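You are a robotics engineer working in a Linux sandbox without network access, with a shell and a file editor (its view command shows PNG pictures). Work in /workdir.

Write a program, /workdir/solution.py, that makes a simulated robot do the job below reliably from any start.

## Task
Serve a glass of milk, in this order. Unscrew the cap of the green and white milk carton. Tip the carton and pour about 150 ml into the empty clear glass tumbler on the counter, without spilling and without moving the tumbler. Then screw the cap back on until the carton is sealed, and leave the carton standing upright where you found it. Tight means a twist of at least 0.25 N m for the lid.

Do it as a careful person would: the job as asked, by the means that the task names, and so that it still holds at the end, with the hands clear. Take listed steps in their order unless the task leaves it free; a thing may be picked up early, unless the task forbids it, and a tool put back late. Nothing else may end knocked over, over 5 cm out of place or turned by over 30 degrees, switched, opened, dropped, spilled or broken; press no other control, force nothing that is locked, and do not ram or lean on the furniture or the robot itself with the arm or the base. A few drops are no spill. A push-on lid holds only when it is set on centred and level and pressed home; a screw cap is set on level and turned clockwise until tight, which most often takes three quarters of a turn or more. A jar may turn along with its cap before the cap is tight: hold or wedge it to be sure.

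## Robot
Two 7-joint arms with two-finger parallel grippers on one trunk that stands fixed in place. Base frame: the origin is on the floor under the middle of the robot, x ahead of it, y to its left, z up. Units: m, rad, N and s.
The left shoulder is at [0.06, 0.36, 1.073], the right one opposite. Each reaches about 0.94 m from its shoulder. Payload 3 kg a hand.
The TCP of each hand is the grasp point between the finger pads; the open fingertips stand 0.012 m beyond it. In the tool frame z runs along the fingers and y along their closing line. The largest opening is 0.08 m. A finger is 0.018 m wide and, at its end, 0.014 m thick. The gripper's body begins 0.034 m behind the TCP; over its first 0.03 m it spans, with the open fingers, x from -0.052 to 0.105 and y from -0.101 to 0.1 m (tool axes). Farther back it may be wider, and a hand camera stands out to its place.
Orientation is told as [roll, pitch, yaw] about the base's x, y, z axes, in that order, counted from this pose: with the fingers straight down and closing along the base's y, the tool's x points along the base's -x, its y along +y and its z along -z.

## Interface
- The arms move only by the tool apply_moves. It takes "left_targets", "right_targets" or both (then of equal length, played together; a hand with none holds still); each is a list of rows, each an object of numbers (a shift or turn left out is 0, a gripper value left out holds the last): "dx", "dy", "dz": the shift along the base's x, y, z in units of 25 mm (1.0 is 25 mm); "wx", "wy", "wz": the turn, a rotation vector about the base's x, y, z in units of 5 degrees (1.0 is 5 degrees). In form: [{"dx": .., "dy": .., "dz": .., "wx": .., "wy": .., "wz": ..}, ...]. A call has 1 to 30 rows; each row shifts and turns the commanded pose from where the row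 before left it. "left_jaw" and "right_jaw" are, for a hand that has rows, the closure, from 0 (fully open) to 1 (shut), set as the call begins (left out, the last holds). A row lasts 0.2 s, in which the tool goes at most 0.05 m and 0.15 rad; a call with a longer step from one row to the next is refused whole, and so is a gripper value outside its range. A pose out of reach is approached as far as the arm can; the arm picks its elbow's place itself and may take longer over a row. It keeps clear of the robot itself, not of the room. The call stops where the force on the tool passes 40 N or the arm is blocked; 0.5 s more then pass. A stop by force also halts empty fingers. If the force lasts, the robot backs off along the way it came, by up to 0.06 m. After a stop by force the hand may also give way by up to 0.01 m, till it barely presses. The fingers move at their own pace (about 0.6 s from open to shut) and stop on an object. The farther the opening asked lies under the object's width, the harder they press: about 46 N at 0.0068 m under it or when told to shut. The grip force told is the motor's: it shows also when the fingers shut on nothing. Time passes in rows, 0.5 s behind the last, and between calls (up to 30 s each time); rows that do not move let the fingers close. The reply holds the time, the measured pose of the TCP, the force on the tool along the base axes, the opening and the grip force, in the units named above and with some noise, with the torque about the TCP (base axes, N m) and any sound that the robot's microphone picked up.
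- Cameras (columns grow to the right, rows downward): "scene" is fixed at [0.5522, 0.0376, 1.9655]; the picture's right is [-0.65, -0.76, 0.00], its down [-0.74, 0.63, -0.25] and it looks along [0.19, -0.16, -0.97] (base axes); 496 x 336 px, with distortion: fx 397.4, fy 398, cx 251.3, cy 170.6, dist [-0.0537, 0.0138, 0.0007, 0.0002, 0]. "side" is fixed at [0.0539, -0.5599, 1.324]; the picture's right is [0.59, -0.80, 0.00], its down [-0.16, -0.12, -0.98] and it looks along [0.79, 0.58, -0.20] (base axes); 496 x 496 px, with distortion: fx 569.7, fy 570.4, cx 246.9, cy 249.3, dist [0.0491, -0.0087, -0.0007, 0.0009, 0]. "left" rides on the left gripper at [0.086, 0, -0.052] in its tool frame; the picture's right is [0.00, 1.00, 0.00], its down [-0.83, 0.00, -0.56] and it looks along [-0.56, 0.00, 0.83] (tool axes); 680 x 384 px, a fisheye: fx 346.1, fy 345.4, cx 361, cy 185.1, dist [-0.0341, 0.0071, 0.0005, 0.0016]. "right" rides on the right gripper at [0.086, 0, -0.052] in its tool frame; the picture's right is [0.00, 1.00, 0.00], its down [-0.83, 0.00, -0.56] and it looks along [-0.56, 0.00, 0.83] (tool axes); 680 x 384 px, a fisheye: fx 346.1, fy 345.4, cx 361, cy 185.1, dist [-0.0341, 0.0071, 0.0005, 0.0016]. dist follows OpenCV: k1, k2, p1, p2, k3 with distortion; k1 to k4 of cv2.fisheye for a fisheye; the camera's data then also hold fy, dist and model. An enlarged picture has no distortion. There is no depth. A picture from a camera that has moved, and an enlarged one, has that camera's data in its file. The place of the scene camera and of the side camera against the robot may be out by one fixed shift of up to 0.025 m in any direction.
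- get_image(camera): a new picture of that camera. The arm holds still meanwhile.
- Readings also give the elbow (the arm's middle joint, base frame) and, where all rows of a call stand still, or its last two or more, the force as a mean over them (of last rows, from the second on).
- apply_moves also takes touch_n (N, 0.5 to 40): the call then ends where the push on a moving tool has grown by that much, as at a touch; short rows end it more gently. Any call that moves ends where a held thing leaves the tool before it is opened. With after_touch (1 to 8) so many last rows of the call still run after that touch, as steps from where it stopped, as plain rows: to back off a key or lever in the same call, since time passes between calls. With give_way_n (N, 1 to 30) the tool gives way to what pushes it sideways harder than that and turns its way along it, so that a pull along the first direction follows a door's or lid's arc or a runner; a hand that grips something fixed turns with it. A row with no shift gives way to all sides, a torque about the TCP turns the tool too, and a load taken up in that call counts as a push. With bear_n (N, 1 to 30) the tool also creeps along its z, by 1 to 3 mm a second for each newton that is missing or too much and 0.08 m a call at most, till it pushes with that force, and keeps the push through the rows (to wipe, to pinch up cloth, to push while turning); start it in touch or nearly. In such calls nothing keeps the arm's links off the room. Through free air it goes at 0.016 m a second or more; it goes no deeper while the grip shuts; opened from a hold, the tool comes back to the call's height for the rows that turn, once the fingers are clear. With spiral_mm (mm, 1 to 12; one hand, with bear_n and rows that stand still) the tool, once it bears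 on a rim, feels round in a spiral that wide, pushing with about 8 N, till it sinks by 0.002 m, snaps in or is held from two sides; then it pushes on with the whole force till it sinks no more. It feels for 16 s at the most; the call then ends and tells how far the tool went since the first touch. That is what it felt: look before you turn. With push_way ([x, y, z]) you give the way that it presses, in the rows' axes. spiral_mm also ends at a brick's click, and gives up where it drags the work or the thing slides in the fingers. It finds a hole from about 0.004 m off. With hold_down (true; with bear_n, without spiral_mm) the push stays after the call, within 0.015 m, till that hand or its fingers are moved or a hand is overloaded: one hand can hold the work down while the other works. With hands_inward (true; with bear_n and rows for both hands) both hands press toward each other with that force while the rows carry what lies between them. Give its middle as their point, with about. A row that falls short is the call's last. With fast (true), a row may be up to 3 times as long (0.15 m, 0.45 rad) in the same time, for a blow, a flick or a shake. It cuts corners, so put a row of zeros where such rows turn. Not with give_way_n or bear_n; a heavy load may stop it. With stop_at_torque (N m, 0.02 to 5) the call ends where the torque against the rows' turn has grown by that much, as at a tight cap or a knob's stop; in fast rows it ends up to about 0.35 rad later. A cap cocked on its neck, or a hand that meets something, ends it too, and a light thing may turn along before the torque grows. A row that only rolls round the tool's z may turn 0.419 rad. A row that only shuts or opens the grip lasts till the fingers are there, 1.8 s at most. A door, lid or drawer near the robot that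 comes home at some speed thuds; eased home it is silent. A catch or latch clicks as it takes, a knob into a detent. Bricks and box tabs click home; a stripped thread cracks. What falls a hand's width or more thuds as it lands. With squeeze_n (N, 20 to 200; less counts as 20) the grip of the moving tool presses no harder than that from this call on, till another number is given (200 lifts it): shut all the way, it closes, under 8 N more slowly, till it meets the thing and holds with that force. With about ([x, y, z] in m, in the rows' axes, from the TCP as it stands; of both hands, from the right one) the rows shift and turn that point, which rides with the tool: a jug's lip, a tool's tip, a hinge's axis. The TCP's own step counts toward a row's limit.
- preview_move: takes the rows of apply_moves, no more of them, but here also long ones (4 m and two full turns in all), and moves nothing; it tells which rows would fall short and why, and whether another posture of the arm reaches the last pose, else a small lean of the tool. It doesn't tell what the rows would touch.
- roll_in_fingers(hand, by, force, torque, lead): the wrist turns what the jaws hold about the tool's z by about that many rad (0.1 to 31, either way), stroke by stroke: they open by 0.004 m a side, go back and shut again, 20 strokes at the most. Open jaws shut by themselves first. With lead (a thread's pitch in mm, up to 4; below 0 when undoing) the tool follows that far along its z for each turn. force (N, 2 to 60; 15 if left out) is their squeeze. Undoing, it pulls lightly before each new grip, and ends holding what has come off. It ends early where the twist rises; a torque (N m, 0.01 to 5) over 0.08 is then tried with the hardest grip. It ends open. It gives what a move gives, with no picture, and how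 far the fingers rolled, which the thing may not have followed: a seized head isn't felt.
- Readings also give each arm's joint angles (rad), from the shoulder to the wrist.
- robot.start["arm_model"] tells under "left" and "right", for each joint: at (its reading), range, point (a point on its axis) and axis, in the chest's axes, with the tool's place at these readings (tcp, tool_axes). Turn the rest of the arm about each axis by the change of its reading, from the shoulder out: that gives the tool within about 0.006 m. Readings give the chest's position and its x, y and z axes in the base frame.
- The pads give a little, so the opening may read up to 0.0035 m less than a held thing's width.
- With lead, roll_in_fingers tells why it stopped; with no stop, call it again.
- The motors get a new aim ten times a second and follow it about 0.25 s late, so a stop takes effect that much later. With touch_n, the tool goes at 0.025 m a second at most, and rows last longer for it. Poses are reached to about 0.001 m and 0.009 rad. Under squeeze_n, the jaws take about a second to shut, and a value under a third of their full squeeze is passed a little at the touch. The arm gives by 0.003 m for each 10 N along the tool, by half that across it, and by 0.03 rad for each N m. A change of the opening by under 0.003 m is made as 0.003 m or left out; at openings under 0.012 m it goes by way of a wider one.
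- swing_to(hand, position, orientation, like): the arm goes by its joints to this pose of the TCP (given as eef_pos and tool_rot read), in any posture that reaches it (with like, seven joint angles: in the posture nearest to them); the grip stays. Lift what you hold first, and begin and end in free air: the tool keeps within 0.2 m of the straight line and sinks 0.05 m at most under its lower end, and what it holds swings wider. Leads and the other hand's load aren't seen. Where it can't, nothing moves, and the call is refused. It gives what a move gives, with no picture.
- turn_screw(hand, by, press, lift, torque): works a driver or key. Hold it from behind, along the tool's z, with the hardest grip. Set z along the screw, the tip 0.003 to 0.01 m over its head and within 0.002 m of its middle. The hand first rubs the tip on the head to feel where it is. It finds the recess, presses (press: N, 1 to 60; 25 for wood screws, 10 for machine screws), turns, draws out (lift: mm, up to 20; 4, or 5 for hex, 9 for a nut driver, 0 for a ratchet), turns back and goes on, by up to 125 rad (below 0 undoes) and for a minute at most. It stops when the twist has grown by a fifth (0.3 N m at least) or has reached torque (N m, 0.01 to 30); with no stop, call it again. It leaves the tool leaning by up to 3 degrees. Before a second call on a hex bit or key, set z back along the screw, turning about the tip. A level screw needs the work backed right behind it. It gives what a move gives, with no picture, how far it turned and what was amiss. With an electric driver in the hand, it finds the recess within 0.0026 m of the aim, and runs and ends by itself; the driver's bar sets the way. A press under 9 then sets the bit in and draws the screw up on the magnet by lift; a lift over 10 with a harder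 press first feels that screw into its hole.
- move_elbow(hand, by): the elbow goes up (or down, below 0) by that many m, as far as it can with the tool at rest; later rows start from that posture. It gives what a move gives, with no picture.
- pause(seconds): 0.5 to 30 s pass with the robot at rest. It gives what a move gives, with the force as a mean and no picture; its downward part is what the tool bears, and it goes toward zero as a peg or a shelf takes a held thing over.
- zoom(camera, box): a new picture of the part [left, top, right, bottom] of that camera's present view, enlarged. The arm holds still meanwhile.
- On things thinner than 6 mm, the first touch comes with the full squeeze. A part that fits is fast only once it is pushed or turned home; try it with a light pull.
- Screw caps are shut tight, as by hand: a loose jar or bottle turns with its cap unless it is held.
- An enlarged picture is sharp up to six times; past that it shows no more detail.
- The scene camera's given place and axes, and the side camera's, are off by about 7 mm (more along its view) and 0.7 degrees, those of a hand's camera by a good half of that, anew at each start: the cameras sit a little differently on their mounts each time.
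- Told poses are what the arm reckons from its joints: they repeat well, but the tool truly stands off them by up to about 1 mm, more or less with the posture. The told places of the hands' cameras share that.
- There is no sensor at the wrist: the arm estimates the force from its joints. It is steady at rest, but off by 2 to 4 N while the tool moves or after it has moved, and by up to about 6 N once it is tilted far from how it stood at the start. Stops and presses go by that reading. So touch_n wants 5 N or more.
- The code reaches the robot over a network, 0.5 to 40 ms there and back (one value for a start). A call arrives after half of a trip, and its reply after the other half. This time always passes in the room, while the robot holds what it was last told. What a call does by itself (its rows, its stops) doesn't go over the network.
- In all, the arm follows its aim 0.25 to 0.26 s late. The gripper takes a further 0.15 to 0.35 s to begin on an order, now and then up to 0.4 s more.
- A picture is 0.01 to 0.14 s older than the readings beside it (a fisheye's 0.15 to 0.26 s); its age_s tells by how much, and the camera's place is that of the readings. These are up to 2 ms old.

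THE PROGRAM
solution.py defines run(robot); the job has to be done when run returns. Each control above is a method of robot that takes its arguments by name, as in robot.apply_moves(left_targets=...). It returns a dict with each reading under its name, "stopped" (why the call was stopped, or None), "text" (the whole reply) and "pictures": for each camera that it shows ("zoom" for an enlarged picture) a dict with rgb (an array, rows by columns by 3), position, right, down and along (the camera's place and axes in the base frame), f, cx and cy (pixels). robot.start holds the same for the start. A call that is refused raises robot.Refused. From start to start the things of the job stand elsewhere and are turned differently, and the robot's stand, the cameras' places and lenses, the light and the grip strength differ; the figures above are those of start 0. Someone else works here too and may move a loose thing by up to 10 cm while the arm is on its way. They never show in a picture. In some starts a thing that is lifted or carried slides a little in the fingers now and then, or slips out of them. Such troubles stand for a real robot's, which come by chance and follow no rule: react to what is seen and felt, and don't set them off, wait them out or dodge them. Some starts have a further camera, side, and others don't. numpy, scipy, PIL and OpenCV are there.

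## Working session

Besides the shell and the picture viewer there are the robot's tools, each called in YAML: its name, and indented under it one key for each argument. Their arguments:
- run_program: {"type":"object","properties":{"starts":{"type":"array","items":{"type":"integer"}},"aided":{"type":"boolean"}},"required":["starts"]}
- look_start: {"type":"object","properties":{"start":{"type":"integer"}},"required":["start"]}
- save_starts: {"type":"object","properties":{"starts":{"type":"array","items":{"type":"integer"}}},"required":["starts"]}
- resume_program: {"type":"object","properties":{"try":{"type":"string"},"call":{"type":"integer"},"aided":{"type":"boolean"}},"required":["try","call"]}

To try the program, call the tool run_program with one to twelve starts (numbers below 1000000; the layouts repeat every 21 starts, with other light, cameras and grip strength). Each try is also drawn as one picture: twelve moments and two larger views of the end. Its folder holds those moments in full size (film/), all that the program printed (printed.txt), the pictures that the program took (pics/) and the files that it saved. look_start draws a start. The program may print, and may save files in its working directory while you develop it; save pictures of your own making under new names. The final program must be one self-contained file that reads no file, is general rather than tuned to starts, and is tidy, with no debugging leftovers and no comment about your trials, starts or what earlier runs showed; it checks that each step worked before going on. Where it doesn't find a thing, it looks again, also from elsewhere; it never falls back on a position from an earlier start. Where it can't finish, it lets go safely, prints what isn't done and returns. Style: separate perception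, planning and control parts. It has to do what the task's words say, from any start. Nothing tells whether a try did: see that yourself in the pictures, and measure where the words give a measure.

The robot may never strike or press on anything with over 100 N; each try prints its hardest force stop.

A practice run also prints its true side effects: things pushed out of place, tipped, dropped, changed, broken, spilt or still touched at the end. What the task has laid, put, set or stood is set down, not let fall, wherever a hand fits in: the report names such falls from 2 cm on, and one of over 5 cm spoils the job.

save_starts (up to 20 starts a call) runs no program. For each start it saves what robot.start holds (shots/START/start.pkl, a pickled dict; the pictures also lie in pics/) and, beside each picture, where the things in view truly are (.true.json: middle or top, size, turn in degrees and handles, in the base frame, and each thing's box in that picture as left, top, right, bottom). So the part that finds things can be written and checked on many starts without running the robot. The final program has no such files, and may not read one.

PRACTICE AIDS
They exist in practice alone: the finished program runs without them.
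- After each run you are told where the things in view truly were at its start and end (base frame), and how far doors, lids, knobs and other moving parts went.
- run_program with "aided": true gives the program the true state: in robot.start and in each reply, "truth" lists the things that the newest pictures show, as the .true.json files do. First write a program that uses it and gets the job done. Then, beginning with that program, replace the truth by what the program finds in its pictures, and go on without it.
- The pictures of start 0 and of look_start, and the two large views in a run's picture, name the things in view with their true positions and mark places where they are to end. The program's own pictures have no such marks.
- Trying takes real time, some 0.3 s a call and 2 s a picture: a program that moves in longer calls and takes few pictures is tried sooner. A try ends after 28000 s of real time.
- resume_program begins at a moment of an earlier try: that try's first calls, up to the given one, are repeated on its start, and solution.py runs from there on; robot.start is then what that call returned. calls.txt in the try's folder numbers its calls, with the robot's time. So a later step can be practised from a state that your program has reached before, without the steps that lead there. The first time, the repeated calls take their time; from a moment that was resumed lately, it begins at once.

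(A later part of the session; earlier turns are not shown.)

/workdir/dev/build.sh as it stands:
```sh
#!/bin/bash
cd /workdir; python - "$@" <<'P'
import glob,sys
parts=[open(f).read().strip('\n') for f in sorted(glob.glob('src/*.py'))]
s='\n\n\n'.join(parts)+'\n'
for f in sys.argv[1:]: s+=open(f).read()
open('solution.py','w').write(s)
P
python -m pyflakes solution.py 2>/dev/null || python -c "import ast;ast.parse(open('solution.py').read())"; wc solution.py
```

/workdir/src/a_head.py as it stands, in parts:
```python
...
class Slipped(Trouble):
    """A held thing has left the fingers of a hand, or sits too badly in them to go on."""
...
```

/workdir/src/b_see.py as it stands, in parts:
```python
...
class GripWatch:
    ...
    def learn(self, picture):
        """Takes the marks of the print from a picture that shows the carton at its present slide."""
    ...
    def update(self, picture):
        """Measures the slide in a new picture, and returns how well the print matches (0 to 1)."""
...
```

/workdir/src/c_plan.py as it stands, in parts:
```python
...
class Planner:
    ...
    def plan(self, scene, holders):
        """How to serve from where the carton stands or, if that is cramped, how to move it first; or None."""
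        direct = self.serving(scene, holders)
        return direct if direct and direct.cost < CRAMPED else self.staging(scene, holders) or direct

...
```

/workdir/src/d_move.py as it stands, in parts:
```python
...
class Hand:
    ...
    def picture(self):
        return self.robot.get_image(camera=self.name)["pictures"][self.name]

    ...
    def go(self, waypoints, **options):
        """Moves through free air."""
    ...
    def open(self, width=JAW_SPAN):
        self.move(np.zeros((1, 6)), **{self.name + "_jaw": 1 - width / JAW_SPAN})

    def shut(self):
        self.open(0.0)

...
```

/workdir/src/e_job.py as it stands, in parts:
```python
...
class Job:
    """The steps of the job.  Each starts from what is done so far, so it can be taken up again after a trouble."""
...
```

run_program:
  starts: [219,207,203,221]
  aided: true

```text
start 219: the program ran to its end; ended at 321 s after 214 calls; force stops 0; side effects: none; picture: runs/040_start219/film.png
truly, at the start (base frame, m): milk carton middle [0.743, -0.109, 1.016], turned -36.0 degrees; tumbler middle [0.873, -0.241, 0.946], turned 46.0 degrees; lid middle [0.743, -0.109, 1.131], turned -36.0 degrees
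truly, at the end (base frame, m): milk carton middle [0.744, -0.109, 1.016], turned -36.0 degrees; tumbler middle [0.873, -0.241, 0.946], turned 46.0 degrees
truly, parts that move: microwave door turns from 0 (shut) to 100 (open) degrees: 0 at the start, 0 to 0 on the way, 0 at the end; microwave power dial turns from 0 (shut) to 180 (open) degrees: 180 at the start, 180 to 180 on the way, 180 at the end; microwave timer dial turns from 0 (shut) to 300 (open) degrees: 0 at the start, 0 to 0 on the way, 0 at the end; microwave turntable turns from 0 (shut) to 90 (open) degrees: 0 at the start, 0 to 0 on the way, 0 at the end
The glass holds about 158 ml.

start 207: the program ran to its end; ended at 414 s after 279 calls; force stops 0; side effects: none; picture: runs/040_start207/film.png
truly, at the start (base frame, m): milk carton middle [0.784, 0.005, 1.016], turned 30.0 degrees; tumbler middle [0.797, -0.135, 0.946], turned 43.0 degrees; microwave power dial middle [0.9, -0.403, 1.094], turned to 180.0 degrees (shut 0.0, open 180.0); lid middle [0.784, 0.005, 1.131], turned 30.0 degrees; microwave timer dial middle [0.9, -0.403, 0.997], turned to 0.0 degrees (shut 0.0, open 300.0); microwave door middle [0.928, -0.174, 1.041], turned to 0.0 degrees (shut 0.0, open 100.0)
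truly, at the end (base frame, m): milk carton middle [0.785, 0.005, 1.016], turned 30.0 degrees; tumbler middle [0.797, -0.135, 0.946], turned 43.0 degrees
truly, parts that move: microwave power dial turns from 0 (shut) to 180 (open) degrees: 180 at the start, 180 to 180 on the way, 180 at the end; microwave timer dial turns from 0 (shut) to 300 (open) degrees: 0 at the start, 0 to 0 on the way, 0 at the end; microwave door turns from 0 (shut) to 100 (open) degrees: 0 at the start, 0 to 0 on the way, 0 at the end; microwave turntable turns from 0 (shut) to 90 (open) degrees: 0 at the start, 0 to 0 on the way, 0 at the end
An attempt to unscrew the cap was broken off: what the left hand held has slipped.
The glass holds about 149 ml.

start 203: the program ran to its end; ended at 323 s after 233 calls; force stops 0; side effects: none; picture: runs/040_start203/film.png
truly, at the start (base frame, m): milk carton middle [0.91, 0.067, 1.016], turned -59.0 degrees; tumbler middle [0.873, -0.103, 0.946], turned 155.0 degrees; lid middle [0.91, 0.067, 1.131], turned -59.0 degrees
truly, at the end (base frame, m): milk carton middle [0.909, 0.066, 1.016], turned -59.0 degrees; tumbler middle [0.873, -0.103, 0.946], turned 155.0 degrees
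truly, parts that move: microwave door turns from 0 (shut) to 100 (open) degrees: 0 at the start, 0 to 0 on the way, 0 at the end; microwave power dial turns from 0 (shut) to 180 (open) degrees: 180 at the start, 180 to 180 on the way, 180 at the end; microwave timer dial turns from 0 (shut) to 300 (open) degrees: 0 at the start, 0 to 0 on the way, 0 at the end; microwave turntable turns from 0 (shut) to 90 (open) degrees: 0 at the start, 0 to 0 on the way, 0 at the end
The glass holds about 151 ml.

start 221: the program ran to its end; ended at 503 s after 324 calls; force stops 0; side effects: none; picture: runs/040_start221/film.png
truly, at the start (base frame, m): milk carton middle [0.778, 0.069, 1.016], turned -57.0 degrees; tumbler middle [0.774, -0.247, 0.946], turned -137.0 degrees; microwave power dial middle [0.9, -0.404, 1.094], turned to 180.0 degrees (shut 0.0, open 180.0); lid middle [0.778, 0.069, 1.131], turned -57.0 degrees; microwave door middle [0.928, -0.174, 1.041], turned to 0.0 degrees (shut 0.0, open 100.0); microwave timer dial middle [0.9, -0.404, 0.997], turned to 0.0 degrees (shut 0.0, open 300.0)
truly, at the end (base frame, m): milk carton middle [0.78, 0.07, 1.016], turned -56.0 degrees; tumbler middle [0.774, -0.247, 0.946], turned -137.0 degrees
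truly, parts that move: microwave power dial turns from 0 (shut) to 180 (open) degrees: 180 at the start, 180 to 180 on the way, 180 at the end; microwave door turns from 0 (shut) to 100 (open) degrees: 0 at the start, 0 to 0 on the way, 0 at the end; microwave timer dial turns from 0 (shut) to 300 (open) degrees: 0 at the start, 0 to 0 on the way, 0 at the end; microwave turntable turns from 0 (shut) to 90 (open) degrees: 0 at the start, 0 to 0 on the way, 0 at the end
An attempt to unscrew the cap was broken off: what the left hand held has slipped.
An attempt to unscrew the cap was broken off: what the left hand held has slipped.
The glass holds about 147 ml.
```

```bash
cd /workdir; cat > dev/pitch.py <<'E'


# ---- development only: the carton sits pitched in the fingers, and a slip alarm is raised on the way home
PITCH = -9
_take = Job.take_carton; _seen = []
def _taken(j, confirmed):
    ok = _take(j, confirmed)
    if ok and not j.is_open and not j.milk and j.plan.leave is None and "pitched" not in _seen:
        _seen.append("pitched")
        j.holder.open()
        j.holder.slide = np.array([-0.003, 0.002, np.radians(PITCH), 0]); j.holder.go(j.holder.aim, speed=0.05, spin=0.3)
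        j.holder.shut()
        j.grip.slide = j.holder.slide.copy()
        pic = j.holder.picture(); j.grip.update(pic); j.grip.learn(pic)
    return ok
Job.take_carton = _taken
_check = Job.check_grip
def _checked(j):
    if "put_back" in _stack and "alarm" not in _seen:
        _seen.append("alarm"); raise Slipped(j.holder.name)
    return _check(j)
Job.check_grip = _checked
E
dev/build.sh dev/log.py dev/pitch.py
```

```text
 1766 10567 88876 solution.py
```

run_program:
  starts: [216,219,224,214]
  aided: true

```text
start 216: the program ran to its end; ended at 389 s after 260 calls; force stops 0; side effects: none; picture: runs/041_start216/film.png
truly, at the start (base frame, m): milk carton middle [0.928, 0.106, 1.016], turned -171.0 degrees; tumbler middle [0.918, -0.121, 0.946], turned -162.0 degrees
truly, at the end (base frame, m): milk carton middle [0.924, 0.106, 1.016], turned -172.0 degrees; tumbler middle [0.918, -0.121, 0.946], turned -162.0 degrees
truly, parts that move: microwave door turns from 0 (shut) to 100 (open) degrees: 0 at the start, 0 to 0 on the way, 0 at the end; microwave power dial turns from 0 (shut) to 180 (open) degrees: 180 at the start, 180 to 180 on the way, 180 at the end; microwave timer dial turns from 0 (shut) to 300 (open) degrees: 0 at the start, 0 to 0 on the way, 0 at the end; microwave turntable turns from 0 (shut) to 90 (open) degrees: 0 at the start, 0 to 0 on the way, 0 at the end
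An attempt to put the carton back was broken off: what the left hand held has slipped.
The glass holds about 142 ml.

start 219: the program ran to its end; ended at 676 s after 416 calls; force stops 0; side effects: none; picture: runs/041_start219/film.png
truly, at the start (base frame, m): milk carton middle [0.743, -0.109, 1.016], turned -36.0 degrees; tumbler middle [0.873, -0.241, 0.946], turned 46.0 degrees; lid middle [0.743, -0.109, 1.131], turned -36.0 degrees
truly, at the end (base frame, m): milk carton middle [0.743, -0.108, 1.016], turned -36.0 degrees; tumbler middle [0.873, -0.241, 0.946], turned 46.0 degrees
truly, parts that move: microwave door turns from 0 (shut) to 100 (open) degrees: 0 at the start, 0 to 0 on the way, 0 at the end; microwave power dial turns from 0 (shut) to 180 (open) degrees: 180 at the start, 180 to 180 on the way, 180 at the end; microwave timer dial turns from 0 (shut) to 300 (open) degrees: 0 at the start, 0 to 0 on the way, 0 at the end; microwave turntable turns from 0 (shut) to 90 (open) degrees: 0 at the start, 0 to 0 on the way, 0 at the end
An attempt to unscrew the cap was broken off: what the right hand held has slipped.
An attempt to unscrew the cap was broken off: what the right hand held has slipped.
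An attempt to put the carton back was broken off: what the right hand held has slipped.
The glass holds about 151 ml.

start 224: the program ran to its end; ended at 386 s after 256 calls; force stops 0; side effects: none; picture: runs/041_start224/film.png
truly, at the start (base frame, m): milk carton middle [0.91, 0.067, 1.016], turned -59.0 degrees; tumbler middle [0.873, -0.103, 0.946], turned 155.0 degrees
truly, at the end (base frame, m): milk carton middle [0.907, 0.065, 1.016], turned -59.0 degrees; tumbler middle [0.873, -0.103, 0.946], turned 155.0 degrees
truly, parts that move: microwave door turns from 0 (shut) to 100 (open) degrees: 0 at the start, 0 to 0 on the way, 0 at the end; microwave power dial turns from 0 (shut) to 180 (open) degrees: 180 at the start, 180 to 180 on the way, 180 at the end; microwave timer dial turns from 0 (shut) to 300 (open) degrees: 0 at the start, 0 to 0 on the way, 0 at the end; microwave turntable turns from 0 (shut) to 90 (open) degrees: 0 at the start, 0 to 0 on the way, 0 at the end
An attempt to put the carton back was broken off: what the left hand held has slipped.
The glass holds about 154 ml.

start 214: the program ran to its end; ended at 382 s after 260 calls; force stops 0; side effects: none; picture: runs/041_start214/film.png
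truly, at the start (base frame, m): milk carton middle [0.823, -0.092, 1.016], turned 81.0 degrees; tumbler middle [0.691, -0.015, 0.946], turned 76.0 degrees; lid middle [0.823, -0.092, 1.131], turned 81.0 degrees
truly, at the end (base frame, m): milk carton middle [0.809, -0.091, 1.016], turned 81.0 degrees; tumbler middle [0.691, -0.015, 0.946], turned 76.0 degrees
truly, parts that move: microwave door turns from 0 (shut) to 100 (open) degrees: 0 at the start, 0 to 0 on the way, 0 at the end; microwave power dial turns from 0 (shut) to 180 (open) degrees: 180 at the start, 180 to 180 on the way, 180 at the end; microwave timer dial turns from 0 (shut) to 300 (open) degrees: 0 at the start, 0 to 0 on the way, 0 at the end; microwave turntable turns from 0 (shut) to 90 (open) degrees: 0 at the start, 0 to 0 on the way, 0 at the end
An attempt to put the carton back was broken off: what the left hand held has slipped.
The glass holds about 154 ml.
```

```bash
cd /workdir/runs; for r in 041_start216 041_start219 041_start224 041_start214; do echo "=== $r"; grep -E "update|recover|lower|seen_at|MISS|nudge 0.008|tighten [0-9]|sight_neck \[|! |find_carton" $r/log.txt | sed 's/^ *//' | cut -c1-170; done
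```

```text
=== 041_start216
[27 51.0] find_carton [0.9289 0.1061 0.145 ] q=0.64 err [0.9 0.1] milk carton [0.928, 0.106, 1.016] y-171.0 t0 (1.5s)
[32 75.9] carton_seen_at True milk carton [0.928, 0.106, 1.016] y-171.0 t0 
[42 86.1] update q=0.85 [-1.9  3.3] -9.0 milk carton [0.928, 0.106, 1.016] y-171.0 t0 (0.8s)
[44 88.4] update q=1.00 [-1.9  3.3] -9.0 milk carton [0.928, 0.106, 1.036] y-171.0 t0 
[46 90.3] update q=1.00 [-1.9  3.3] -9.0 milk carton [0.908, 0.055, 1.037] y-172.0 t0 
[48 95.6] update q=1.00 [-1.9  3.3] -9.0 milk carton [0.584, 0.056, 1.037] y-171.0 t0 
[50 97.7] update q=1.00 [-1.9  3.3] -9.0 milk carton [0.584, -0.02, 1.037] y-171.0 t0 
[53 102.1] update q=1.00 [-1.9  3.3] -9.0 milk carton [0.584, -0.02, 1.037] y-171.0 t0 
[58 110.3] update q=1.00 [-1.9  3.4] -9.0 milk carton [0.584, -0.02, 1.037] y-172.0 t0 
[58 110.3] sight_neck [ 0.585  -0.0206  1.153 ] carton-true err [ 1.  -0.6 -1. ] lid [0.585, -0.02, 1.152] y-172.0 t0 milk carton [0.584, -0.02, 1.037] y-172.0 t0 (0.5s)
[67 164.4] lower right ends [ 0.6  0.3 -0.1] F [-0.2  1.1  2.1] 
[78 179.0] glass_seen_at True 
[80 180.2] update q=0.99 [-2.2  3.5] -9.3 milk carton [0.584, -0.024, 1.036] y-170.0 t1 
[84 186.4] update q=1.00 [-2.2  3.5] -9.3 milk carton [0.899, -0.023, 1.036] y-170.0 t0 
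[87 188.5] update q=1.00 [-2.2  3.6] -9.3 milk carton [0.897, -0.013, 1.041] y-170.0 t18 
[89 190.6] update q=1.00 [-2.2  3.5] -9.3 milk carton [0.896, -0.006, 1.033] y-170.0 t36 
[97 195.7] update q=1.00 [-2.2  3.5] -9.3 milk carton [0.894, 0.001, 1.011] y-170.0 t65 
[104 198.7] update q=1.00 [-2.2  3.6] -9.3 milk carton [0.893, 0.006, 1.016] y-170.0 t73 
[111 201.1] update q=0.99 [-2.2  3.6] -9.3 milk carton [0.893, 0.008, 1.021] y-170.0 t78 
[118 203.6] update q=0.99 [-2.2  3.6] -9.3 milk carton [0.892, 0.008, 1.025] y-170.0 t80 
[149 222.2] update q=1.00 [-2.2  3.6] -9.3 milk carton [0.898, -0.023, 1.036] y-170.0 t0 
[151 227.3] update q=1.00 [-2.2  3.6] -9.2 milk carton [0.582, -0.024, 1.035] y-170.0 t0 
[153 228.5] update q=1.00 [-2.2  3.6] -9.3 milk carton [0.583, -0.019, 1.035] y-172.0 t0 
[170 258.2] update q=1.00 [-2.4  3.8] -9.3 milk carton [0.583, -0.02, 1.035] y-172.0 t0 
[175 267.0] update q=1.00 [-2.4  3.7] -9.4 milk carton [0.583, -0.02, 1.035] y-172.0 t0 
[175 267.0] sight_neck [ 0.5834 -0.0194  1.153 ] carton-true err [0.4 0.6 1. ] lid [0.586, -0.019, 1.195] y-141.0 t1 milk carton [0.583, -0.02, 1.035] y-172.0 t0 (0.4s)
[180 275.8] nudge 0.008 -> 4.4 lid [0.583, -0.02, 1.157] y140.0 t0 milk carton [0.584, -0.02, 1.04] y-172.0 t0 
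[214 308.1] tighten 300 deg 
[218 314.2] ! carry Slipped('what the left hand held has slipped')
[218 314.2] ! put_back Slipped('what the left hand held has slipped')
[218 314.2] > recover
[226 328.5] lower left ends [-7.2 -0.8  2.8] F [-1.9 -5.3 -2.3] 
[260 389.1] find_carton [0.9242 0.1052 0.1366] q=0.62 err [ 0.2 -0.8] milk carton [0.924, 0.106, 1.016] y-172.0 t0 (0.6s)
=== 041_start219
[27 51.0] find_carton [ 0.7431 -0.1095 -0.6333] q=0.44 err [ 0.1 -0.5] milk carton [0.743, -0.109, 1.016] y-36.0 t0 (1.5s)
[32 80.7] carton_seen_at True milk carton [0.743, -0.109, 1.016] y-36.0 t0 
[42 91.2] update q=0.72 [-2.4  4.1] -8.5 milk carton [0.743, -0.109, 1.016] y-36.0 t0 (0.8s)
[44 93.5] update q=1.00 [-2.4  4.2] -8.5 milk carton [0.743, -0.11, 1.036] y-36.0 t1 
[47 96.2] update q=0.99 [-2.4  4.2] -8.5 milk carton [0.721, -0.058, 1.035] y-36.0 t0 
[49 99.2] update q=0.97 [-4.9  4. ] -9.7 milk carton [0.583, -0.057, 1.033] y-36.0 t4 (0.3s)
[52 101.1] update q=0.98 [-5.4  4. ] -11.8 milk carton [0.582, -0.061, 1.035] y-36.0 t2 (0.6s)
[52 101.1] ! carry Slipped('what the right hand held has slipped')
[52 101.1] ! move_carton Slipped('what the right hand held has slipped')
[52 101.1] ! open_carton Slipped('what the right hand held has slipped')
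[52 101.1] > recover
[60 114.0] lower right ends [-6.8  5.5  6.9] F [ 2.1  2.4 -4.1] 
[94 173.6] find_carton [ 0.7334 -0.1018 -0.6391] q=0.43 err [ 0.4 -0.8] milk carton [0.733, -0.101, 1.016] y-36.0 t0 (1.1s)
[99 197.6] carton_seen_at True milk carton [0.733, -0.101, 1.016] y-36.0 t0 
[107 205.8] update q=0.54 [-16.7   0.1] 1.1 milk carton [0.732, -0.1, 1.017] y-36.0 t0 (0.8s)
[107 205.8] ! carry Slipped('what the right hand held has slipped')
[107 205.8] ! move_carton Slipped('what the right hand held has slipped')
[107 205.8] ! open_carton Slipped('what the right hand held has slipped')
[107 205.8] > recover
[115 214.9] lower right ends [ 0.2 -1.4 17.7] F [ 0.7  2.6 -3.8] 
[149 274.3] find_carton [ 0.7323 -0.1021 -0.6373] q=0.45 err [ 0.3 -0.1] milk carton [0.732, -0.102, 1.016] y-37.0 t0 (1.0s)
[154 293.9] carton_seen_at True milk carton [0.732, -0.102, 1.016] y-37.0 t0 
[162 301.1] update q=1.00 [0. 0.] 0.0 milk carton [0.733, -0.102, 1.035] y-37.0 t1 
[164 302.6] update q=0.98 [-0.1  0. ] -0.0 milk carton [0.713, -0.102, 1.036] y-36.0 t1 
[166 305.4] update q=0.96 [-0.1  0. ] 0.0 milk carton [0.583, -0.102, 1.037] y-36.0 t1 
[168 307.1] update q=0.95 [-0.1  0. ] 0.0 milk carton [0.585, -0.063, 1.036] y-37.0 t0 
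[171 311.5] update q=0.95 [-0.1  0.1] 0.0 milk carton [0.584, -0.064, 1.035] y-37.0 t0 
[176 321.1] update q=0.95 [-0.1  0.1] 0.0 milk carton [0.585, -0.063, 1.035] y-36.0 t0 
[176 321.1] sight_neck [ 0.5856 -0.0635  1.153 ] carton-true err [ 0.6 -0.5  1. ] lid [0.585, -0.063, 1.15] y-36.0 t0 milk carton [0.585, -0.063, 1.035] y-36.0 t0 (0.4s)
[185 369.8] lower left ends [0.5 0.5 0.9] F [1.5 0.3 2.6] 
[195 383.2] glass_seen_at True 
[197 387.4] update q=0.96 [-0.2  0.1] 0.1 milk carton [0.583, -0.305, 1.035] y-50.0 t0 
[200 391.3] update q=0.98 [-0.2  0.1] 0.1 milk carton [0.797, -0.305, 1.035] y-50.0 t0 
[203 393.1] update q=0.96 [-0.2  0.1] 0.1 milk carton [0.79, -0.311, 1.04] y-50.0 t18 
[205 395.0] update q=0.93 [-0.3 -0. ] 0.0 milk carton [0.784, -0.316, 1.034] y-50.0 t36 
[213 399.1] update q=0.79 [-0.1 -0.4] -0.2 milk carton [0.779, -0.321, 1.012] y-50.0 t65 (0.6s)
[220 402.4] update q=0.72 [-0.1 -0.4] -0.2 milk carton [0.775, -0.323, 1.015] y-50.0 t74 (0.5s)
[253 422.3] update q=0.97 [-0.3 -0.1] -0.1 milk carton [0.797, -0.304, 1.036] y-50.0 t1 
[255 426.2] update q=0.92 [-0.2  0. ] 0.1 milk carton [0.583, -0.305, 1.036] y-50.0 t0 
[257 430.5] update q=0.95 [-0.2  0.1] 0.1 milk carton [0.584, -0.064, 1.036] y-37.0 t0 
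[274 460.0] update q=0.95 [-0.2  0.1] 0.1 milk carton [0.584, -0.064, 1.036] y-37.0 t0 
[279 469.7] update q=0.94 [-0.3  0.2] 0.1 milk carton [0.584, -0.064, 1.036] y-37.0 t0 
[279 469.7] sight_neck [ 0.5845 -0.065   1.153 ] carton-true err [ 0.5 -1.  -0. ] lid [0.584, -0.063, 1.195] y122.0 t0 milk carton [0.584, -0.064, 1.036] y-37.0 t0 (0.4s)
[284 479.7] nudge 0.008 -> 3.6 lid [0.585, -0.066, 1.156] y43.0 t1 milk carton [0.584, -0.065, 1.04] y-37.0 t1 
[317 511.0] tighten 280 deg 
[322 518.6] ! carry Slipped('what the right hand held has slipped')
[322 518.6] ! put_back Slipped('what the right hand held has slipped')
[322 518.6] > recover
[330 530.2] lower right ends [0.  0.8 3.5] F [ 1.5  1.1 -4.1] 
[364 589.5] find_carton [ 0.7283 -0.0974 -0.6433] q=0.45 err [ 0.3 -0.4] milk carton [0.728, -0.097, 1.016] y-37.0 t0 (0.6s)
[391 642.9] find_carton [ 0.728  -0.0975 -0.6465] q=0.44 err [ 0.  -0.5] milk carton [0.728, -0.097, 1.016] y-37.0 t0 (0.5s)
[396 653.9] carton_seen_at True milk carton [0.728, -0.097, 1.016] y-37.0 t0 
[404 661.2] update q=0.99 [0. 0.] 0.0 milk carton [0.727, -0.098, 1.035] y-37.0 t0 
[406 662.5] update q=0.99 [0. 0.] 0.0 milk carton [0.728, -0.109, 1.036] y-36.0 t0 
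[408 663.3] update q=0.99 [0. 0.] 0.0 milk carton [0.723, -0.11, 1.036] y-35.0 t0 
[410 664.7] update q=0.97 [0. 0.] 0.0 milk carton [0.742, -0.108, 1.036] y-35.0 t0 
[411 667.5] lower right ends [0.1 1.3 0.6] F [ 0.4  2.  -4.6] 
[414 671.2] carton_seen_at True milk carton [0.743, -0.108, 1.016] y-36.0 t0 
=== 041_start224
[27 51.0] find_carton [0.9105 0.0667 0.5357] q=0.56 err [ 0.5 -0.3] milk carton [0.91, 0.067, 1.016] y-59.0 t0 (1.5s)
[32 74.4] carton_seen_at True milk carton [0.91, 0.067, 1.016] y-59.0 t0 
[42 84.6] update q=0.85 [-0.4  1.7] -8.1 milk carton [0.91, 0.067, 1.016] y-59.0 t0 (1.1s)
[44 87.1] update q=0.99 [-0.4  1.7] -8.1 milk carton [0.91, 0.067, 1.036] y-59.0 t1 
[47 89.8] update q=0.98 [-0.3  1.7] -8.1 milk carton [0.889, 0.116, 1.034] y-59.0 t2 
[49 94.9] update q=0.98 [-0.3  1.7] -8.1 milk carton [0.583, 0.117, 1.033] y-59.0 t1 
[51 96.8] update q=0.99 [-0.4  1.7] -8.1 milk carton [0.585, 0.063, 1.033] y-59.0 t1 
[54 101.6] update q=0.99 [-0.4  1.8] -8.1 milk carton [0.584, 0.062, 1.033] y-59.0 t1 
[59 109.9] update q=0.99 [-0.4  1.8] -8.1 milk carton [0.584, 0.063, 1.033] y-59.0 t1 
[59 109.9] sight_neck [0.5859 0.0637 1.153 ] carton-true err [1.9 0.7 3. ] lid [0.586, 0.064, 1.147] y-59.0 t1 milk carton [0.584, 0.063, 1.033] y-59.0 t1 (0.5s)
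[70 167.4] lower right ends [0.2 0.  5.5] F [ 0.5 -0.7 -0.8] 
[81 181.9] glass_seen_at True 
[83 183.9] update q=0.98 [-0.7  1.4] -7.6 milk carton [0.584, -0.016, 1.033] y-60.0 t0 
[86 188.3] update q=0.98 [-0.6  1.5] -7.6 milk carton [0.824, -0.016, 1.033] y-60.0 t1 
[89 190.2] update q=0.98 [-0.6  1.5] -7.5 milk carton [0.818, -0.006, 1.038] y-60.0 t18 
[91 192.3] update q=0.97 [-0.6  1.5] -7.5 milk carton [0.815, 0.001, 1.033] y-60.0 t36 
[99 196.5] update q=0.97 [-0.6  1.5] -7.5 milk carton [0.81, 0.007, 1.011] y-60.0 t65 
[106 199.4] update q=0.96 [-0.6  1.6] -7.4 milk carton [0.807, 0.011, 1.016] y-61.0 t73 
[113 201.8] update q=0.97 [-0.6  1.6] -7.4 milk carton [0.807, 0.013, 1.021] y-60.0 t77 
[146 220.7] update q=0.98 [-0.6  1.6] -7.4 milk carton [0.824, -0.017, 1.034] y-60.0 t1 
[148 224.7] update q=0.98 [-0.6  1.7] -7.4 milk carton [0.584, -0.017, 1.033] y-60.0 t0 
[150 226.8] update q=0.98 [-0.6  1.7] -7.4 milk carton [0.583, 0.063, 1.032] y-59.0 t1 
[167 256.3] update q=0.98 [-0.7  1.8] -7.4 milk carton [0.584, 0.063, 1.033] y-59.0 t1 
[172 265.5] update q=0.98 [-0.7  1.8] -7.4 milk carton [0.584, 0.063, 1.033] y-59.0 t1 
[172 265.5] sight_neck [0.5849 0.0637 1.153 ] carton-true err [0.9 0.7 3. ] lid [0.584, 0.062, 1.196] y-30.0 t1 milk carton [0.584, 0.063, 1.033] y-59.0 t1 (0.3s)
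[177 274.3] nudge 0.008 -> 3.1 lid [0.585, 0.063, 1.152] y-110.0 t0 milk carton [0.584, 0.064, 1.036] y-59.0 t0 
[210 305.9] tighten 280 deg 
[214 312.4] ! carry Slipped('what the left hand held has slipped')
[214 312.4] ! put_back Slipped('what the left hand held has slipped')
[214 312.4] > recover
[222 326.1] lower left ends [-4.  -2.3  3.6] F [-0.3  2.3 -3. ] 
[256 385.7] find_carton [0.9078 0.0653 0.5298] q=0.54 err [0.8 0.3] milk carton [0.907, 0.065, 1.016] y-59.0 t0 (1.0s)
=== 041_start214
[27 51.2] find_carton [ 0.8234 -0.0925 -0.1577] q=0.58 err [ 0.4 -0.5] milk carton [0.823, -0.092, 1.016] y81.0 t0 (1.6s)
[32 75.3] carton_seen_at True milk carton [0.823, -0.092, 1.016] y81.0 t0 
[42 85.5] update q=0.87 [-2.8  3. ] -6.8 milk carton [0.823, -0.092, 1.017] y81.0 t0 (0.3s)
[44 87.3] update q=1.00 [-2.8  3. ] -6.8 milk carton [0.822, -0.093, 1.034] y81.0 t0 
[47 90.7] update q=1.00 [-2.8  3. ] -6.8 milk carton [0.799, -0.143, 1.035] y81.0 t2 
[49 94.6] update q=0.98 [-2.8  3.1] -6.8 milk carton [0.581, -0.143, 1.035] y81.0 t2 
[51 97.3] update q=0.98 [-2.8  3.1] -6.8 milk carton [0.582, -0.02, 1.036] y81.0 t2 
[54 101.9] update q=0.98 [-2.8  3.1] -6.7 milk carton [0.582, -0.02, 1.035] y81.0 t2 
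[59 110.2] update q=0.98 [-2.8  3.1] -6.7 milk carton [0.582, -0.02, 1.035] y81.0 t2 
[59 110.2] sight_neck [ 0.5859 -0.0221  1.153 ] carton-true err [ 3.9 -2.1  1. ] lid [0.586, -0.022, 1.15] y81.0 t2 milk carton [0.582, -0.02, 1.035] y81.0 t2 (0.4s)
[70 166.3] lower right ends [0.4 0.  7. ] F [ 0.2  0.7 -0.1] 
[81 180.0] glass_seen_at True 
[83 182.4] update q=0.97 [-4.4  2.8] -7.4 milk carton [0.581, 0.081, 1.034] y100.0 t3 (0.3s)
[87 185.8] update q=0.99 [-4.4  2.9] -7.4 milk carton [0.67, 0.082, 1.034] y100.0 t2 
[90 187.7] update q=0.98 [-4.4  2.9] -7.4 milk carton [0.669, 0.092, 1.04] y100.0 t18 
[92 189.6] update q=0.99 [-4.4  2.9] -7.4 milk carton [0.667, 0.1, 1.034] y100.0 t36 
[100 193.7] update q=0.97 [-4.3  2.9] -7.3 milk carton [0.667, 0.106, 1.005] y100.0 t65 
[107 196.6] update q=0.96 [-4.3  2.9] -7.3 milk carton [0.664, 0.111, 1.014] y100.0 t73 
[114 198.9] update q=0.95 [-4.4  2.9] -7.3 milk carton [0.666, 0.113, 1.02] y100.0 t77 
[151 219.6] update q=0.99 [-4.4  2.9] -7.3 milk carton [0.671, 0.082, 1.035] y100.0 t2 
[153 221.8] update q=0.99 [-4.4  3. ] -7.3 milk carton [0.581, 0.082, 1.035] y100.0 t2 
[155 224.2] update q=0.99 [-4.4  3. ] -7.3 milk carton [0.581, -0.021, 1.035] y81.0 t2 
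[172 252.4] update q=0.99 [-4.3  2.9] -7.2 milk carton [0.581, -0.021, 1.035] y81.0 t2 
[177 261.2] update q=0.99 [-4.3  2.9] -7.2 milk carton [0.581, -0.021, 1.035] y81.0 t2 
[177 261.2] sight_neck [ 0.5854 -0.0221  1.153 ] carton-true err [ 4.4 -1.1  1. ] lid [0.585, -0.023, 1.194] y104.0 t0 milk carton [0.581, -0.021, 1.035] y81.0 t2 (0.3s)
[182 270.0] nudge 0.008 -> 3.4 lid [0.584, -0.023, 1.155] y24.0 t1 milk carton [0.583, -0.021, 1.039] y81.0 t1 
[214 301.1] tighten 276 deg 
[218 309.0] ! carry Slipped('what the left hand held has slipped')
[218 309.0] ! put_back Slipped('what the left hand held has slipped')
[218 309.0] > recover
[226 321.9] lower left ends [-6.3  0.4  7.5] F [-2.  -2.8 -1.8] 
[260 381.8] find_carton [ 0.8095 -0.0912 -0.1577] q=0.56 err [ 0.5 -0.2] milk carton [0.809, -0.091, 1.016] y81.0 t0 (0.8s)
```

```bash
cd /workdir; dev/build.sh; md5sum solution.py; grep -c -E "pickle|Spy|truth|development|PITCH =" solution.py; awk 'length>120' solution.py | wc -l
```

```text
 1645  9773 82035 solution.py
c31c18c5a13d38dd1108be69b00108b6  solution.py
0
0
```

run_program:
  starts: [225,226,227,228,229,230,231,232,233,234,235,236]

```text
start 225: the program ran to its end; ended at 311 s after 232 calls; force stops 0; side effects: none; picture: runs/042_start225/film.png
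truly, at the start (base frame, m): milk carton middle [0.8, 0.104, 1.016], turned 129.0 degrees; tumbler middle [0.733, -0.114, 0.946], turned 118.0 degrees; lid middle [0.8, 0.104, 1.131], turned 129.0 degrees; microwave power dial middle [0.85, -0.403, 1.094], turned to 180.0 degrees (shut 0.0, open 180.0); microwave door middle [0.878, -0.174, 1.041], turned to 0.0 degrees (shut 0.0, open 100.0)
truly, at the end (base frame, m): milk carton middle [0.801, 0.104, 1.016], turned 130.0 degrees; tumbler middle [0.733, -0.114, 0.946], turned 118.0 degrees
truly, parts that move: microwave power dial turns from 0 (shut) to 180 (open) degrees: 180 at the start, 180 to 180 on the way, 180 at the end; microwave door turns from 0 (shut) to 100 (open) degrees: 0 at the start, 0 to 0 on the way, 0 at the end; microwave timer dial turns from 0 (shut) to 300 (open) degrees: 0 at the start, 0 to 0 on the way, 0 at the end; microwave turntable turns from 0 (shut) to 90 (open) degrees: 0 at the start, 0 to 0 on the way, 0 at the end
The glass holds about 151 ml.

start 226: the program ran to its end; ended at 314 s after 235 calls; force stops 0; side effects: none; picture: runs/042_start226/film.png
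truly, at the start (base frame, m): milk carton middle [0.705, 0.04, 1.016], turned -96.0 degrees; tumbler middle [0.748, -0.17, 0.946], turned 108.0 degrees; lid middle [0.705, 0.04, 1.131], turned -96.0 degrees; microwave power dial middle [0.85, -0.453, 1.094], turned to 180.0 degrees (shut 0.0, open 180.0)
truly, at the end (base frame, m): milk carton middle [0.704, 0.041, 1.016], turned -96.0 degrees; tumbler middle [0.748, -0.17, 0.946], turned 108.0 degrees
truly, parts that move: microwave power dial turns from 0 (shut) to 180 (open) degrees: 180 at the start, 180 to 180 on the way, 180 at the end; microwave door turns from 0 (shut) to 100 (open) degrees: 0 at the start, 0 to 0 on the way, 0 at the end; microwave timer dial turns from 0 (shut) to 300 (open) degrees: 0 at the start, 0 to 0 on the way, 0 at the end; microwave turntable turns from 0 (shut) to 90 (open) degrees: 0 at the start, 0 to 0 on the way, 0 at the end
The glass holds about 151 ml.

start 227: the program ran to its end; ended at 315 s after 218 calls; force stops 0; side effects: none; picture: runs/042_start227/film.png
truly, at the start (base frame, m): milk carton middle [0.779, -0.017, 1.016], turned -98.0 degrees; tumbler middle [0.806, -0.287, 0.946], turned 8.0 degrees; lid middle [0.779, -0.017, 1.131], turned -98.0 degrees
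truly, at the end (base frame, m): milk carton middle [0.78, -0.017, 1.016], turned -98.0 degrees; tumbler middle [0.806, -0.287, 0.946], turned 8.0 degrees
truly, parts that move: microwave door turns from 0 (shut) to 100 (open) degrees: 0 at the start, 0 to 0 on the way, 0 at the end; microwave power dial turns from 0 (shut) to 180 (open) degrees: 180 at the start, 180 to 180 on the way, 180 at the end; microwave timer dial turns from 0 (shut) to 300 (open) degrees: 0 at the start, 0 to 0 on the way, 0 at the end; microwave turntable turns from 0 (shut) to 90 (open) degrees: 0 at the start, 0 to 0 on the way, 0 at the end
The glass holds about 151 ml.

start 228: the program ran to its end; ended at 313 s after 221 calls; force stops 0; side effects: none; picture: runs/042_start228/film.png
truly, at the start (base frame, m): milk carton middle [0.784, 0.005, 1.016], turned 30.0 degrees; tumbler middle [0.797, -0.135, 0.946], turned 43.0 degrees; lid middle [0.784, 0.005, 1.131], turned 30.0 degrees
truly, at the end (base frame, m): milk carton middle [0.785, 0.005, 1.016], turned 29.0 degrees; tumbler middle [0.797, -0.135, 0.946], turned 43.0 degrees
truly, parts that move: microwave door turns from 0 (shut) to 100 (open) degrees: 0 at the start, 0 to 0 on the way, 0 at the end; microwave power dial turns from 0 (shut) to 180 (open) degrees: 180 at the start, 180 to 180 on the way, 180 at the end; microwave timer dial turns from 0 (shut) to 300 (open) degrees: 0 at the start, 0 to 0 on the way, 0 at the end; microwave turntable turns from 0 (shut) to 90 (open) degrees: 0 at the start, 0 to 0 on the way, 0 at the end
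The glass holds about 146 ml.

start 229: the program ran to its end; ended at 315 s after 226 calls; force stops 0; side effects: none; picture: runs/042_start229/film.png
truly, at the start (base frame, m): milk carton middle [0.796, 0.08, 1.016], turned 147.0 degrees; tumbler middle [0.754, -0.062, 0.946], turned 174.0 degrees; lid middle [0.796, 0.08, 1.131], turned 147.0 degrees; microwave door middle [0.928, -0.174, 1.041], turned to 0.0 degrees (shut 0.0, open 100.0)
truly, at the end (base frame, m): milk carton middle [0.797, 0.081, 1.016], turned 147.0 degrees; tumbler middle [0.754, -0.062, 0.946], turned 174.0 degrees
truly, parts that move: microwave door turns from 0 (shut) to 100 (open) degrees: 0 at the start, 0 to 0 on the way, 0 at the end; microwave power dial turns from 0 (shut) to 180 (open) degrees: 180 at the start, 180 to 180 on the way, 180 at the end; microwave timer dial turns from 0 (shut) to 300 (open) degrees: 0 at the start, 0 to 0 on the way, 0 at the end; microwave turntable turns from 0 (shut) to 90 (open) degrees: 0 at the start, 0 to 0 on the way, 0 at the end
The glass holds about 149 ml.

start 230: the program ran to its end; ended at 322 s after 222 calls; force stops 0; side effects: none; picture: runs/042_start230/film.png
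truly, at the start (base frame, m): milk carton middle [0.781, 0.103, 1.016], turned 84.0 degrees; tumbler middle [0.808, -0.237, 0.946], turned -113.0 degrees; lid middle [0.781, 0.103, 1.131], turned 84.0 degrees
truly, at the end (base frame, m): milk carton middle [0.782, 0.101, 1.016], turned 84.0 degrees; tumbler middle [0.808, -0.237, 0.946], turned -113.0 degrees
truly, parts that move: microwave door turns from 0 (shut) to 100 (open) degrees: 0 at the start, 0 to 0 on the way, 0 at the end; microwave power dial turns from 0 (shut) to 180 (open) degrees: 180 at the start, 180 to 180 on the way, 180 at the end; microwave timer dial turns from 0 (shut) to 300 (open) degrees: 0 at the start, 0 to 0 on the way, 0 at the end; microwave turntable turns from 0 (shut) to 90 (open) degrees: 0 at the start, 0 to 0 on the way, 0 at the end
The glass holds about 154 ml.

start 231: the program ran to its end; ended at 410 s after 268 calls; force stops 0; side effects: none; picture: runs/042_start231/film.png
truly, at the start (base frame, m): milk carton middle [0.795, 0.083, 1.016], turned -10.0 degrees; tumbler middle [0.811, -0.273, 0.946], turned 152.0 degrees; lid middle [0.795, 0.083, 1.131], turned -10.0 degrees
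truly, at the end (base frame, m): milk carton middle [0.796, 0.083, 1.016], turned -10.0 degrees; tumbler middle [0.811, -0.273, 0.946], turned 152.0 degrees
truly, parts that move: microwave door turns from 0 (shut) to 100 (open) degrees: 0 at the start, 0 to 0 on the way, 0 at the end; microwave power dial turns from 0 (shut) to 180 (open) degrees: 180 at the start, 180 to 180 on the way, 180 at the end; microwave timer dial turns from 0 (shut) to 300 (open) degrees: 0 at the start, 0 to 0 on the way, 0 at the end; microwave turntable turns from 0 (shut) to 90 (open) degrees: 0 at the start, 0 to 0 on the way, 0 at the end
An attempt to unscrew the cap was broken off: what the right hand held has slipped.
The glass holds about 151 ml.

start 232: the program ran to its end; ended at 309 s after 232 calls; force stops 0; side effects: none; picture: runs/042_start232/film.png
truly, at the start (base frame, m): milk carton middle [0.739, 0.147, 1.016], turned -105.0 degrees; tumbler middle [0.734, -0.162, 0.946], turned -100.0 degrees; lid middle [0.739, 0.147, 1.131], turned -105.0 degrees; microwave power dial middle [0.9, -0.353, 1.094], turned to 180.0 degrees (shut 0.0, open 180.0); microwave door middle [0.928, -0.124, 1.041], turned to 0.0 degrees (shut 0.0, open 100.0); microwave timer dial middle [0.9, -0.353, 0.997], turned to 0.0 degrees (shut 0.0, open 300.0)
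truly, at the end (base frame, m): milk carton middle [0.741, 0.149, 1.016], turned -105.0 degrees; tumbler middle [0.734, -0.162, 0.946], turned -100.0 degrees
truly, parts that move: microwave power dial turns from 0 (shut) to 180 (open) degrees: 180 at the start, 180 to 180 on the way, 180 at the end; microwave door turns from 0 (shut) to 100 (open) degrees: 0 at the start, 0 to 0 on the way, 0 at the end; microwave timer dial turns from 0 (shut) to 300 (open) degrees: 0 at the start, 0 to 0 on the way, 0 at the end; microwave turntable turns from 0 (shut) to 90 (open) degrees: 0 at the start, 0 to 0 on the way, 0 at the end
The glass holds about 156 ml.

start 233: the program ran to its end; ended at 304 s after 223 calls; force stops 0; side effects: none; picture: runs/042_start233/film.png
truly, at the start (base frame, m): milk carton middle [0.743, -0.019, 1.016], turned 15.0 degrees; tumbler middle [0.779, -0.161, 0.946], turned -161.0 degrees; lid middle [0.743, -0.019, 1.131], turned 15.0 degrees
truly, at the end (base frame, m): milk carton middle [0.744, -0.019, 1.016], turned 15.0 degrees; tumbler middle [0.779, -0.161, 0.946], turned -161.0 degrees
truly, parts that move: microwave door turns from 0 (shut) to 100 (open) degrees: 0 at the start, 0 to 0 on the way, 0 at the end; microwave power dial turns from 0 (shut) to 180 (open) degrees: 180 at the start, 180 to 180 on the way, 180 at the end; microwave timer dial turns from 0 (shut) to 300 (open) degrees: 0 at the start, 0 to 0 on the way, 0 at the end; microwave turntable turns from 0 (shut) to 90 (open) degrees: 0 at the start, 0 to 0 on the way, 0 at the end
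The glass holds about 156 ml.

start 234: the program ran to its end; ended at 318 s after 225 calls; force stops 0; side effects: none; picture: runs/042_start234/film.png
truly, at the start (base frame, m): milk carton middle [0.843, 0.102, 1.016], turned -129.0 degrees; tumbler middle [0.856, -0.163, 0.946], turned -151.0 degrees; lid middle [0.843, 0.102, 1.131], turned -129.0 degrees
truly, at the end (base frame, m): milk carton middle [0.845, 0.103, 1.016], turned -129.0 degrees; tumbler middle [0.856, -0.163, 0.946], turned -151.0 degrees
truly, parts that move: microwave door turns from 0 (shut) to 100 (open) degrees: 0 at the start, 0 to 0 on the way, 0 at the end; microwave power dial turns from 0 (shut) to 180 (open) degrees: 180 at the start, 180 to 180 on the way, 180 at the end; microwave timer dial turns from 0 (shut) to 300 (open) degrees: 0 at the start, 0 to 0 on the way, 0 at the end; microwave turntable turns from 0 (shut) to 90 (open) degrees: 0 at the start, 0 to 0 on the way, 0 at the end
The glass holds about 149 ml.

start 235: the program ran to its end; ended at 3546 s after 1753 calls; force stops 0; side effects: milk carton broken; picture: runs/042_start235/film.png
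truly, at the start (base frame, m): milk carton middle [0.823, -0.092, 1.016], turned 81.0 degrees; tumbler middle [0.691, -0.015, 0.946], turned 76.0 degrees
truly, at the end (base frame, m): milk carton middle [0.584, -0.106, 0.116], turned 72.0 degrees; tumbler middle [0.691, -0.015, 0.946], turned 76.0 degrees
truly, parts that move: microwave door turns from 0 (shut) to 100 (open) degrees: 0 at the start, 0 to 0 on the way, 0 at the end; microwave power dial turns from 0 (shut) to 180 (open) degrees: 180 at the start, 180 to 180 on the way, 180 at the end; microwave timer dial turns from 0 (shut) to 300 (open) degrees: 0 at the start, 0 to 0 on the way, 0 at the end; microwave turntable turns from 0 (shut) to 90 (open) degrees: 0 at the start, 0 to 0 on the way, 0 at the end
An attempt to pour the milk was broken off: what the right hand held has slipped.
An attempt to pour the milk was broken off: the carton or the glass is not found.
An attempt to pour the milk was broken off: the carton or the glass is not found.
An attempt to pour the milk was broken off: the carton or the glass is not found.
An attempt to pour the milk was broken off: the carton or the glass is not found.
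An attempt to pour the milk was broken off: the carton or the glass is not found.
Not done: pour the milk.
An attempt to screw the cap on was broken off: the carton or the glass is not found.
An attempt to screw the cap on was broken off: the carton or the glass is not found.
An attempt to screw the cap on was broken off: the carton or the glass is not found.
An attempt to screw the cap on was broken off: the carton or the glass is not found.
An attempt to screw the cap on was broken off: the carton or the glass is not found.
An attempt to screw the cap on was broken off: the carton or the glass is not found.
Not done: screw the cap on.
An attempt to put the carton back was broken off: the carton or the glass is not found.
An attempt to put the carton back was broken off: the carton or the glass is not found.
An attempt to put the carton back was broken off: the carton or the glass is not found.
An attempt to put the carton back was broken off: the carton or the glass is not found.
An attempt to put the carton back was broken off: the carton or the glass is not found.
An attempt to put the carton back was broken off: the carton or the glass is not found.
Not done: put the carton back.
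The glass holds about 0 ml.

start 236: the program ran to its end; ended at 391 s after 255 calls; force stops 0; side effects: none; picture: runs/042_start236/film.png
truly, at the start (base frame, m): milk carton middle [0.809, 0.068, 1.016], turned -107.0 degrees; tumbler middle [0.779, -0.157, 0.946], turned 60.0 degrees; lid middle [0.809, 0.068, 1.131], turned -107.0 degrees
truly, at the end (base frame, m): milk carton middle [0.809, 0.067, 1.016], turned -107.0 degrees; tumbler middle [0.779, -0.157, 0.946], turned 60.0 degrees
truly, parts that move: microwave door turns from 0 (shut) to 100 (open) degrees: 0 at the start, 0 to 0 on the way, 0 at the end; microwave power dial turns from 0 (shut) to 180 (open) degrees: 180 at the start, 180 to 180 on the way, 180 at the end; microwave timer dial turns from 0 (shut) to 300 (open) degrees: 0 at the start, 0 to 0 on the way, 0 at the end; microwave turntable turns from 0 (shut) to 90 (open) degrees: 0 at the start, 0 to 0 on the way, 0 at the end
The glass holds about 154 ml.
```

```bash
cd /workdir/runs; sed -n 28,125p 042_start235/calls.txt | tr '\n' ';'; ls 042_start235/pics | grep png | sort -n | head -60 | tr '\n' ' '; ls 042_start235/film
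```

```text
28 63.0 s apply_moves;29 66.3 s swing_to;30 66.4 s get_image;31 68.7 s apply_moves;32 68.7 s get_image;33 68.8 s get_image;34 70.5 s apply_moves;35 70.5 s get_image;36 72.9 s apply_moves;37 74.5 s apply_moves;38 75.6 s apply_moves;39 78.0 s apply_moves;40 80.9 s apply_moves;41 84.2 s swing_to;42 84.9 s apply_moves;43 85.7 s apply_moves;44 85.7 s get_image;45 88.0 s apply_moves;46 88.0 s get_image;47 90.0 s apply_moves;48 90.0 s get_image;49 92.7 s apply_moves;50 92.8 s get_image;51 99.1 s apply_moves;52 99.1 s get_image;53 101.5 s apply_moves;54 101.5 s get_image;55 107.6 s apply_moves;56 109.0 s swing_to;57 111.3 s apply_moves;58 111.3 s get_image;59 113.3 s apply_moves;60 113.3 s get_image;61 116.0 s apply_moves;62 116.1 s get_image;63 122.4 s apply_moves;64 122.4 s get_image;65 124.8 s apply_moves;66 124.8 s get_image;67 130.9 s apply_moves;68 132.3 s swing_to;69 138.4 s apply_moves;70 139.1 s apply_moves;71 139.1 s get_image;72 141.3 s apply_moves;73 141.3 s get_image;74 143.2 s apply_moves;75 143.2 s get_image;76 146.0 s apply_moves;77 146.0 s get_image;78 152.3 s apply_moves;79 152.4 s get_image;80 154.7 s apply_moves;81 154.7 s get_image;82 160.8 s apply_moves;83 162.1 s swing_to;84 164.2 s apply_moves;85 164.2 s get_image;86 166.2 s apply_moves;87 166.2 s get_image;88 168.9 s apply_moves;89 168.9 s get_image;90 175.3 s apply_moves;91 175.3 s get_image;92 177.6 s apply_moves;93 177.7 s get_image;94 183.8 s apply_moves;95 185.0 s swing_to;96 194.9 s apply_moves;97 200.1 s swing_to;98 202.4 s apply_moves;99 204.1 s apply_moves;100 206.5 s apply_moves;101 208.1 s apply_moves;102 209.2 s apply_moves;103 211.5 s apply_moves;104 214.5 s apply_moves;105 219.4 s swing_to;106 220.1 s apply_moves;107 220.8 s apply_moves;108 220.9 s get_image;109 223.2 s apply_moves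;110 223.2 s get_image;111 225.2 s apply_moves;112 225.2 s get_image;113 227.9 s apply_moves;114 227.9 s get_image;115 234.3 s apply_moves;116 234.3 s get_image;117 236.7 s apply_moves;118 236.7 s get_image;119 242.8 s apply_moves;120 244.2 s swing_to;121 246.5 s apply_moves;122 246.6 s get_image;123 248.5 s apply_moves;124 248.5 s get_image;125 251.3 s apply_moves;000_left.png 000_right.png 000_scene.png 000_side.png 003_scene.png 005_left.png 007_left.png 010_left.png 013_left.png 015_left.png 020_right.png 023_right.png 025_right.png 028_right.png 030_right.png 037_scene.png 039_right.png 040_scene.png 042_scene.png 053_scene.png 055_left.png 057_left.png 060_left.png 063_left.png 065_left.png 070_right.png 073_right.png 075_right.png 078_right.png 080_right.png 087_scene.png 089_left.png 091_left.png 093_left.png 096_left.png 098_left.png 103_right.png 105_right.png 107_right.png 110_right.png 112_right.png 131_scene.png 133_left.png 135_left.png 137_left.png 140_left.png 142_left.png 146_right.png 149_right.png 151_right.png 153_right.png 155_right.png 161_scene.png 163_left.png 165_left.png 167_left.png 169_left.png 172_left.png 176_right.png 178_right.png 00_0s.png
01_161s.png
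02_698s.png
03_1047s.png
04_1572s.png
05_1923s.png
06_2397s.png
07_2740s.png
08_2965s.png
09_3136s.png
10_3371s.png
11_3546s.png
```

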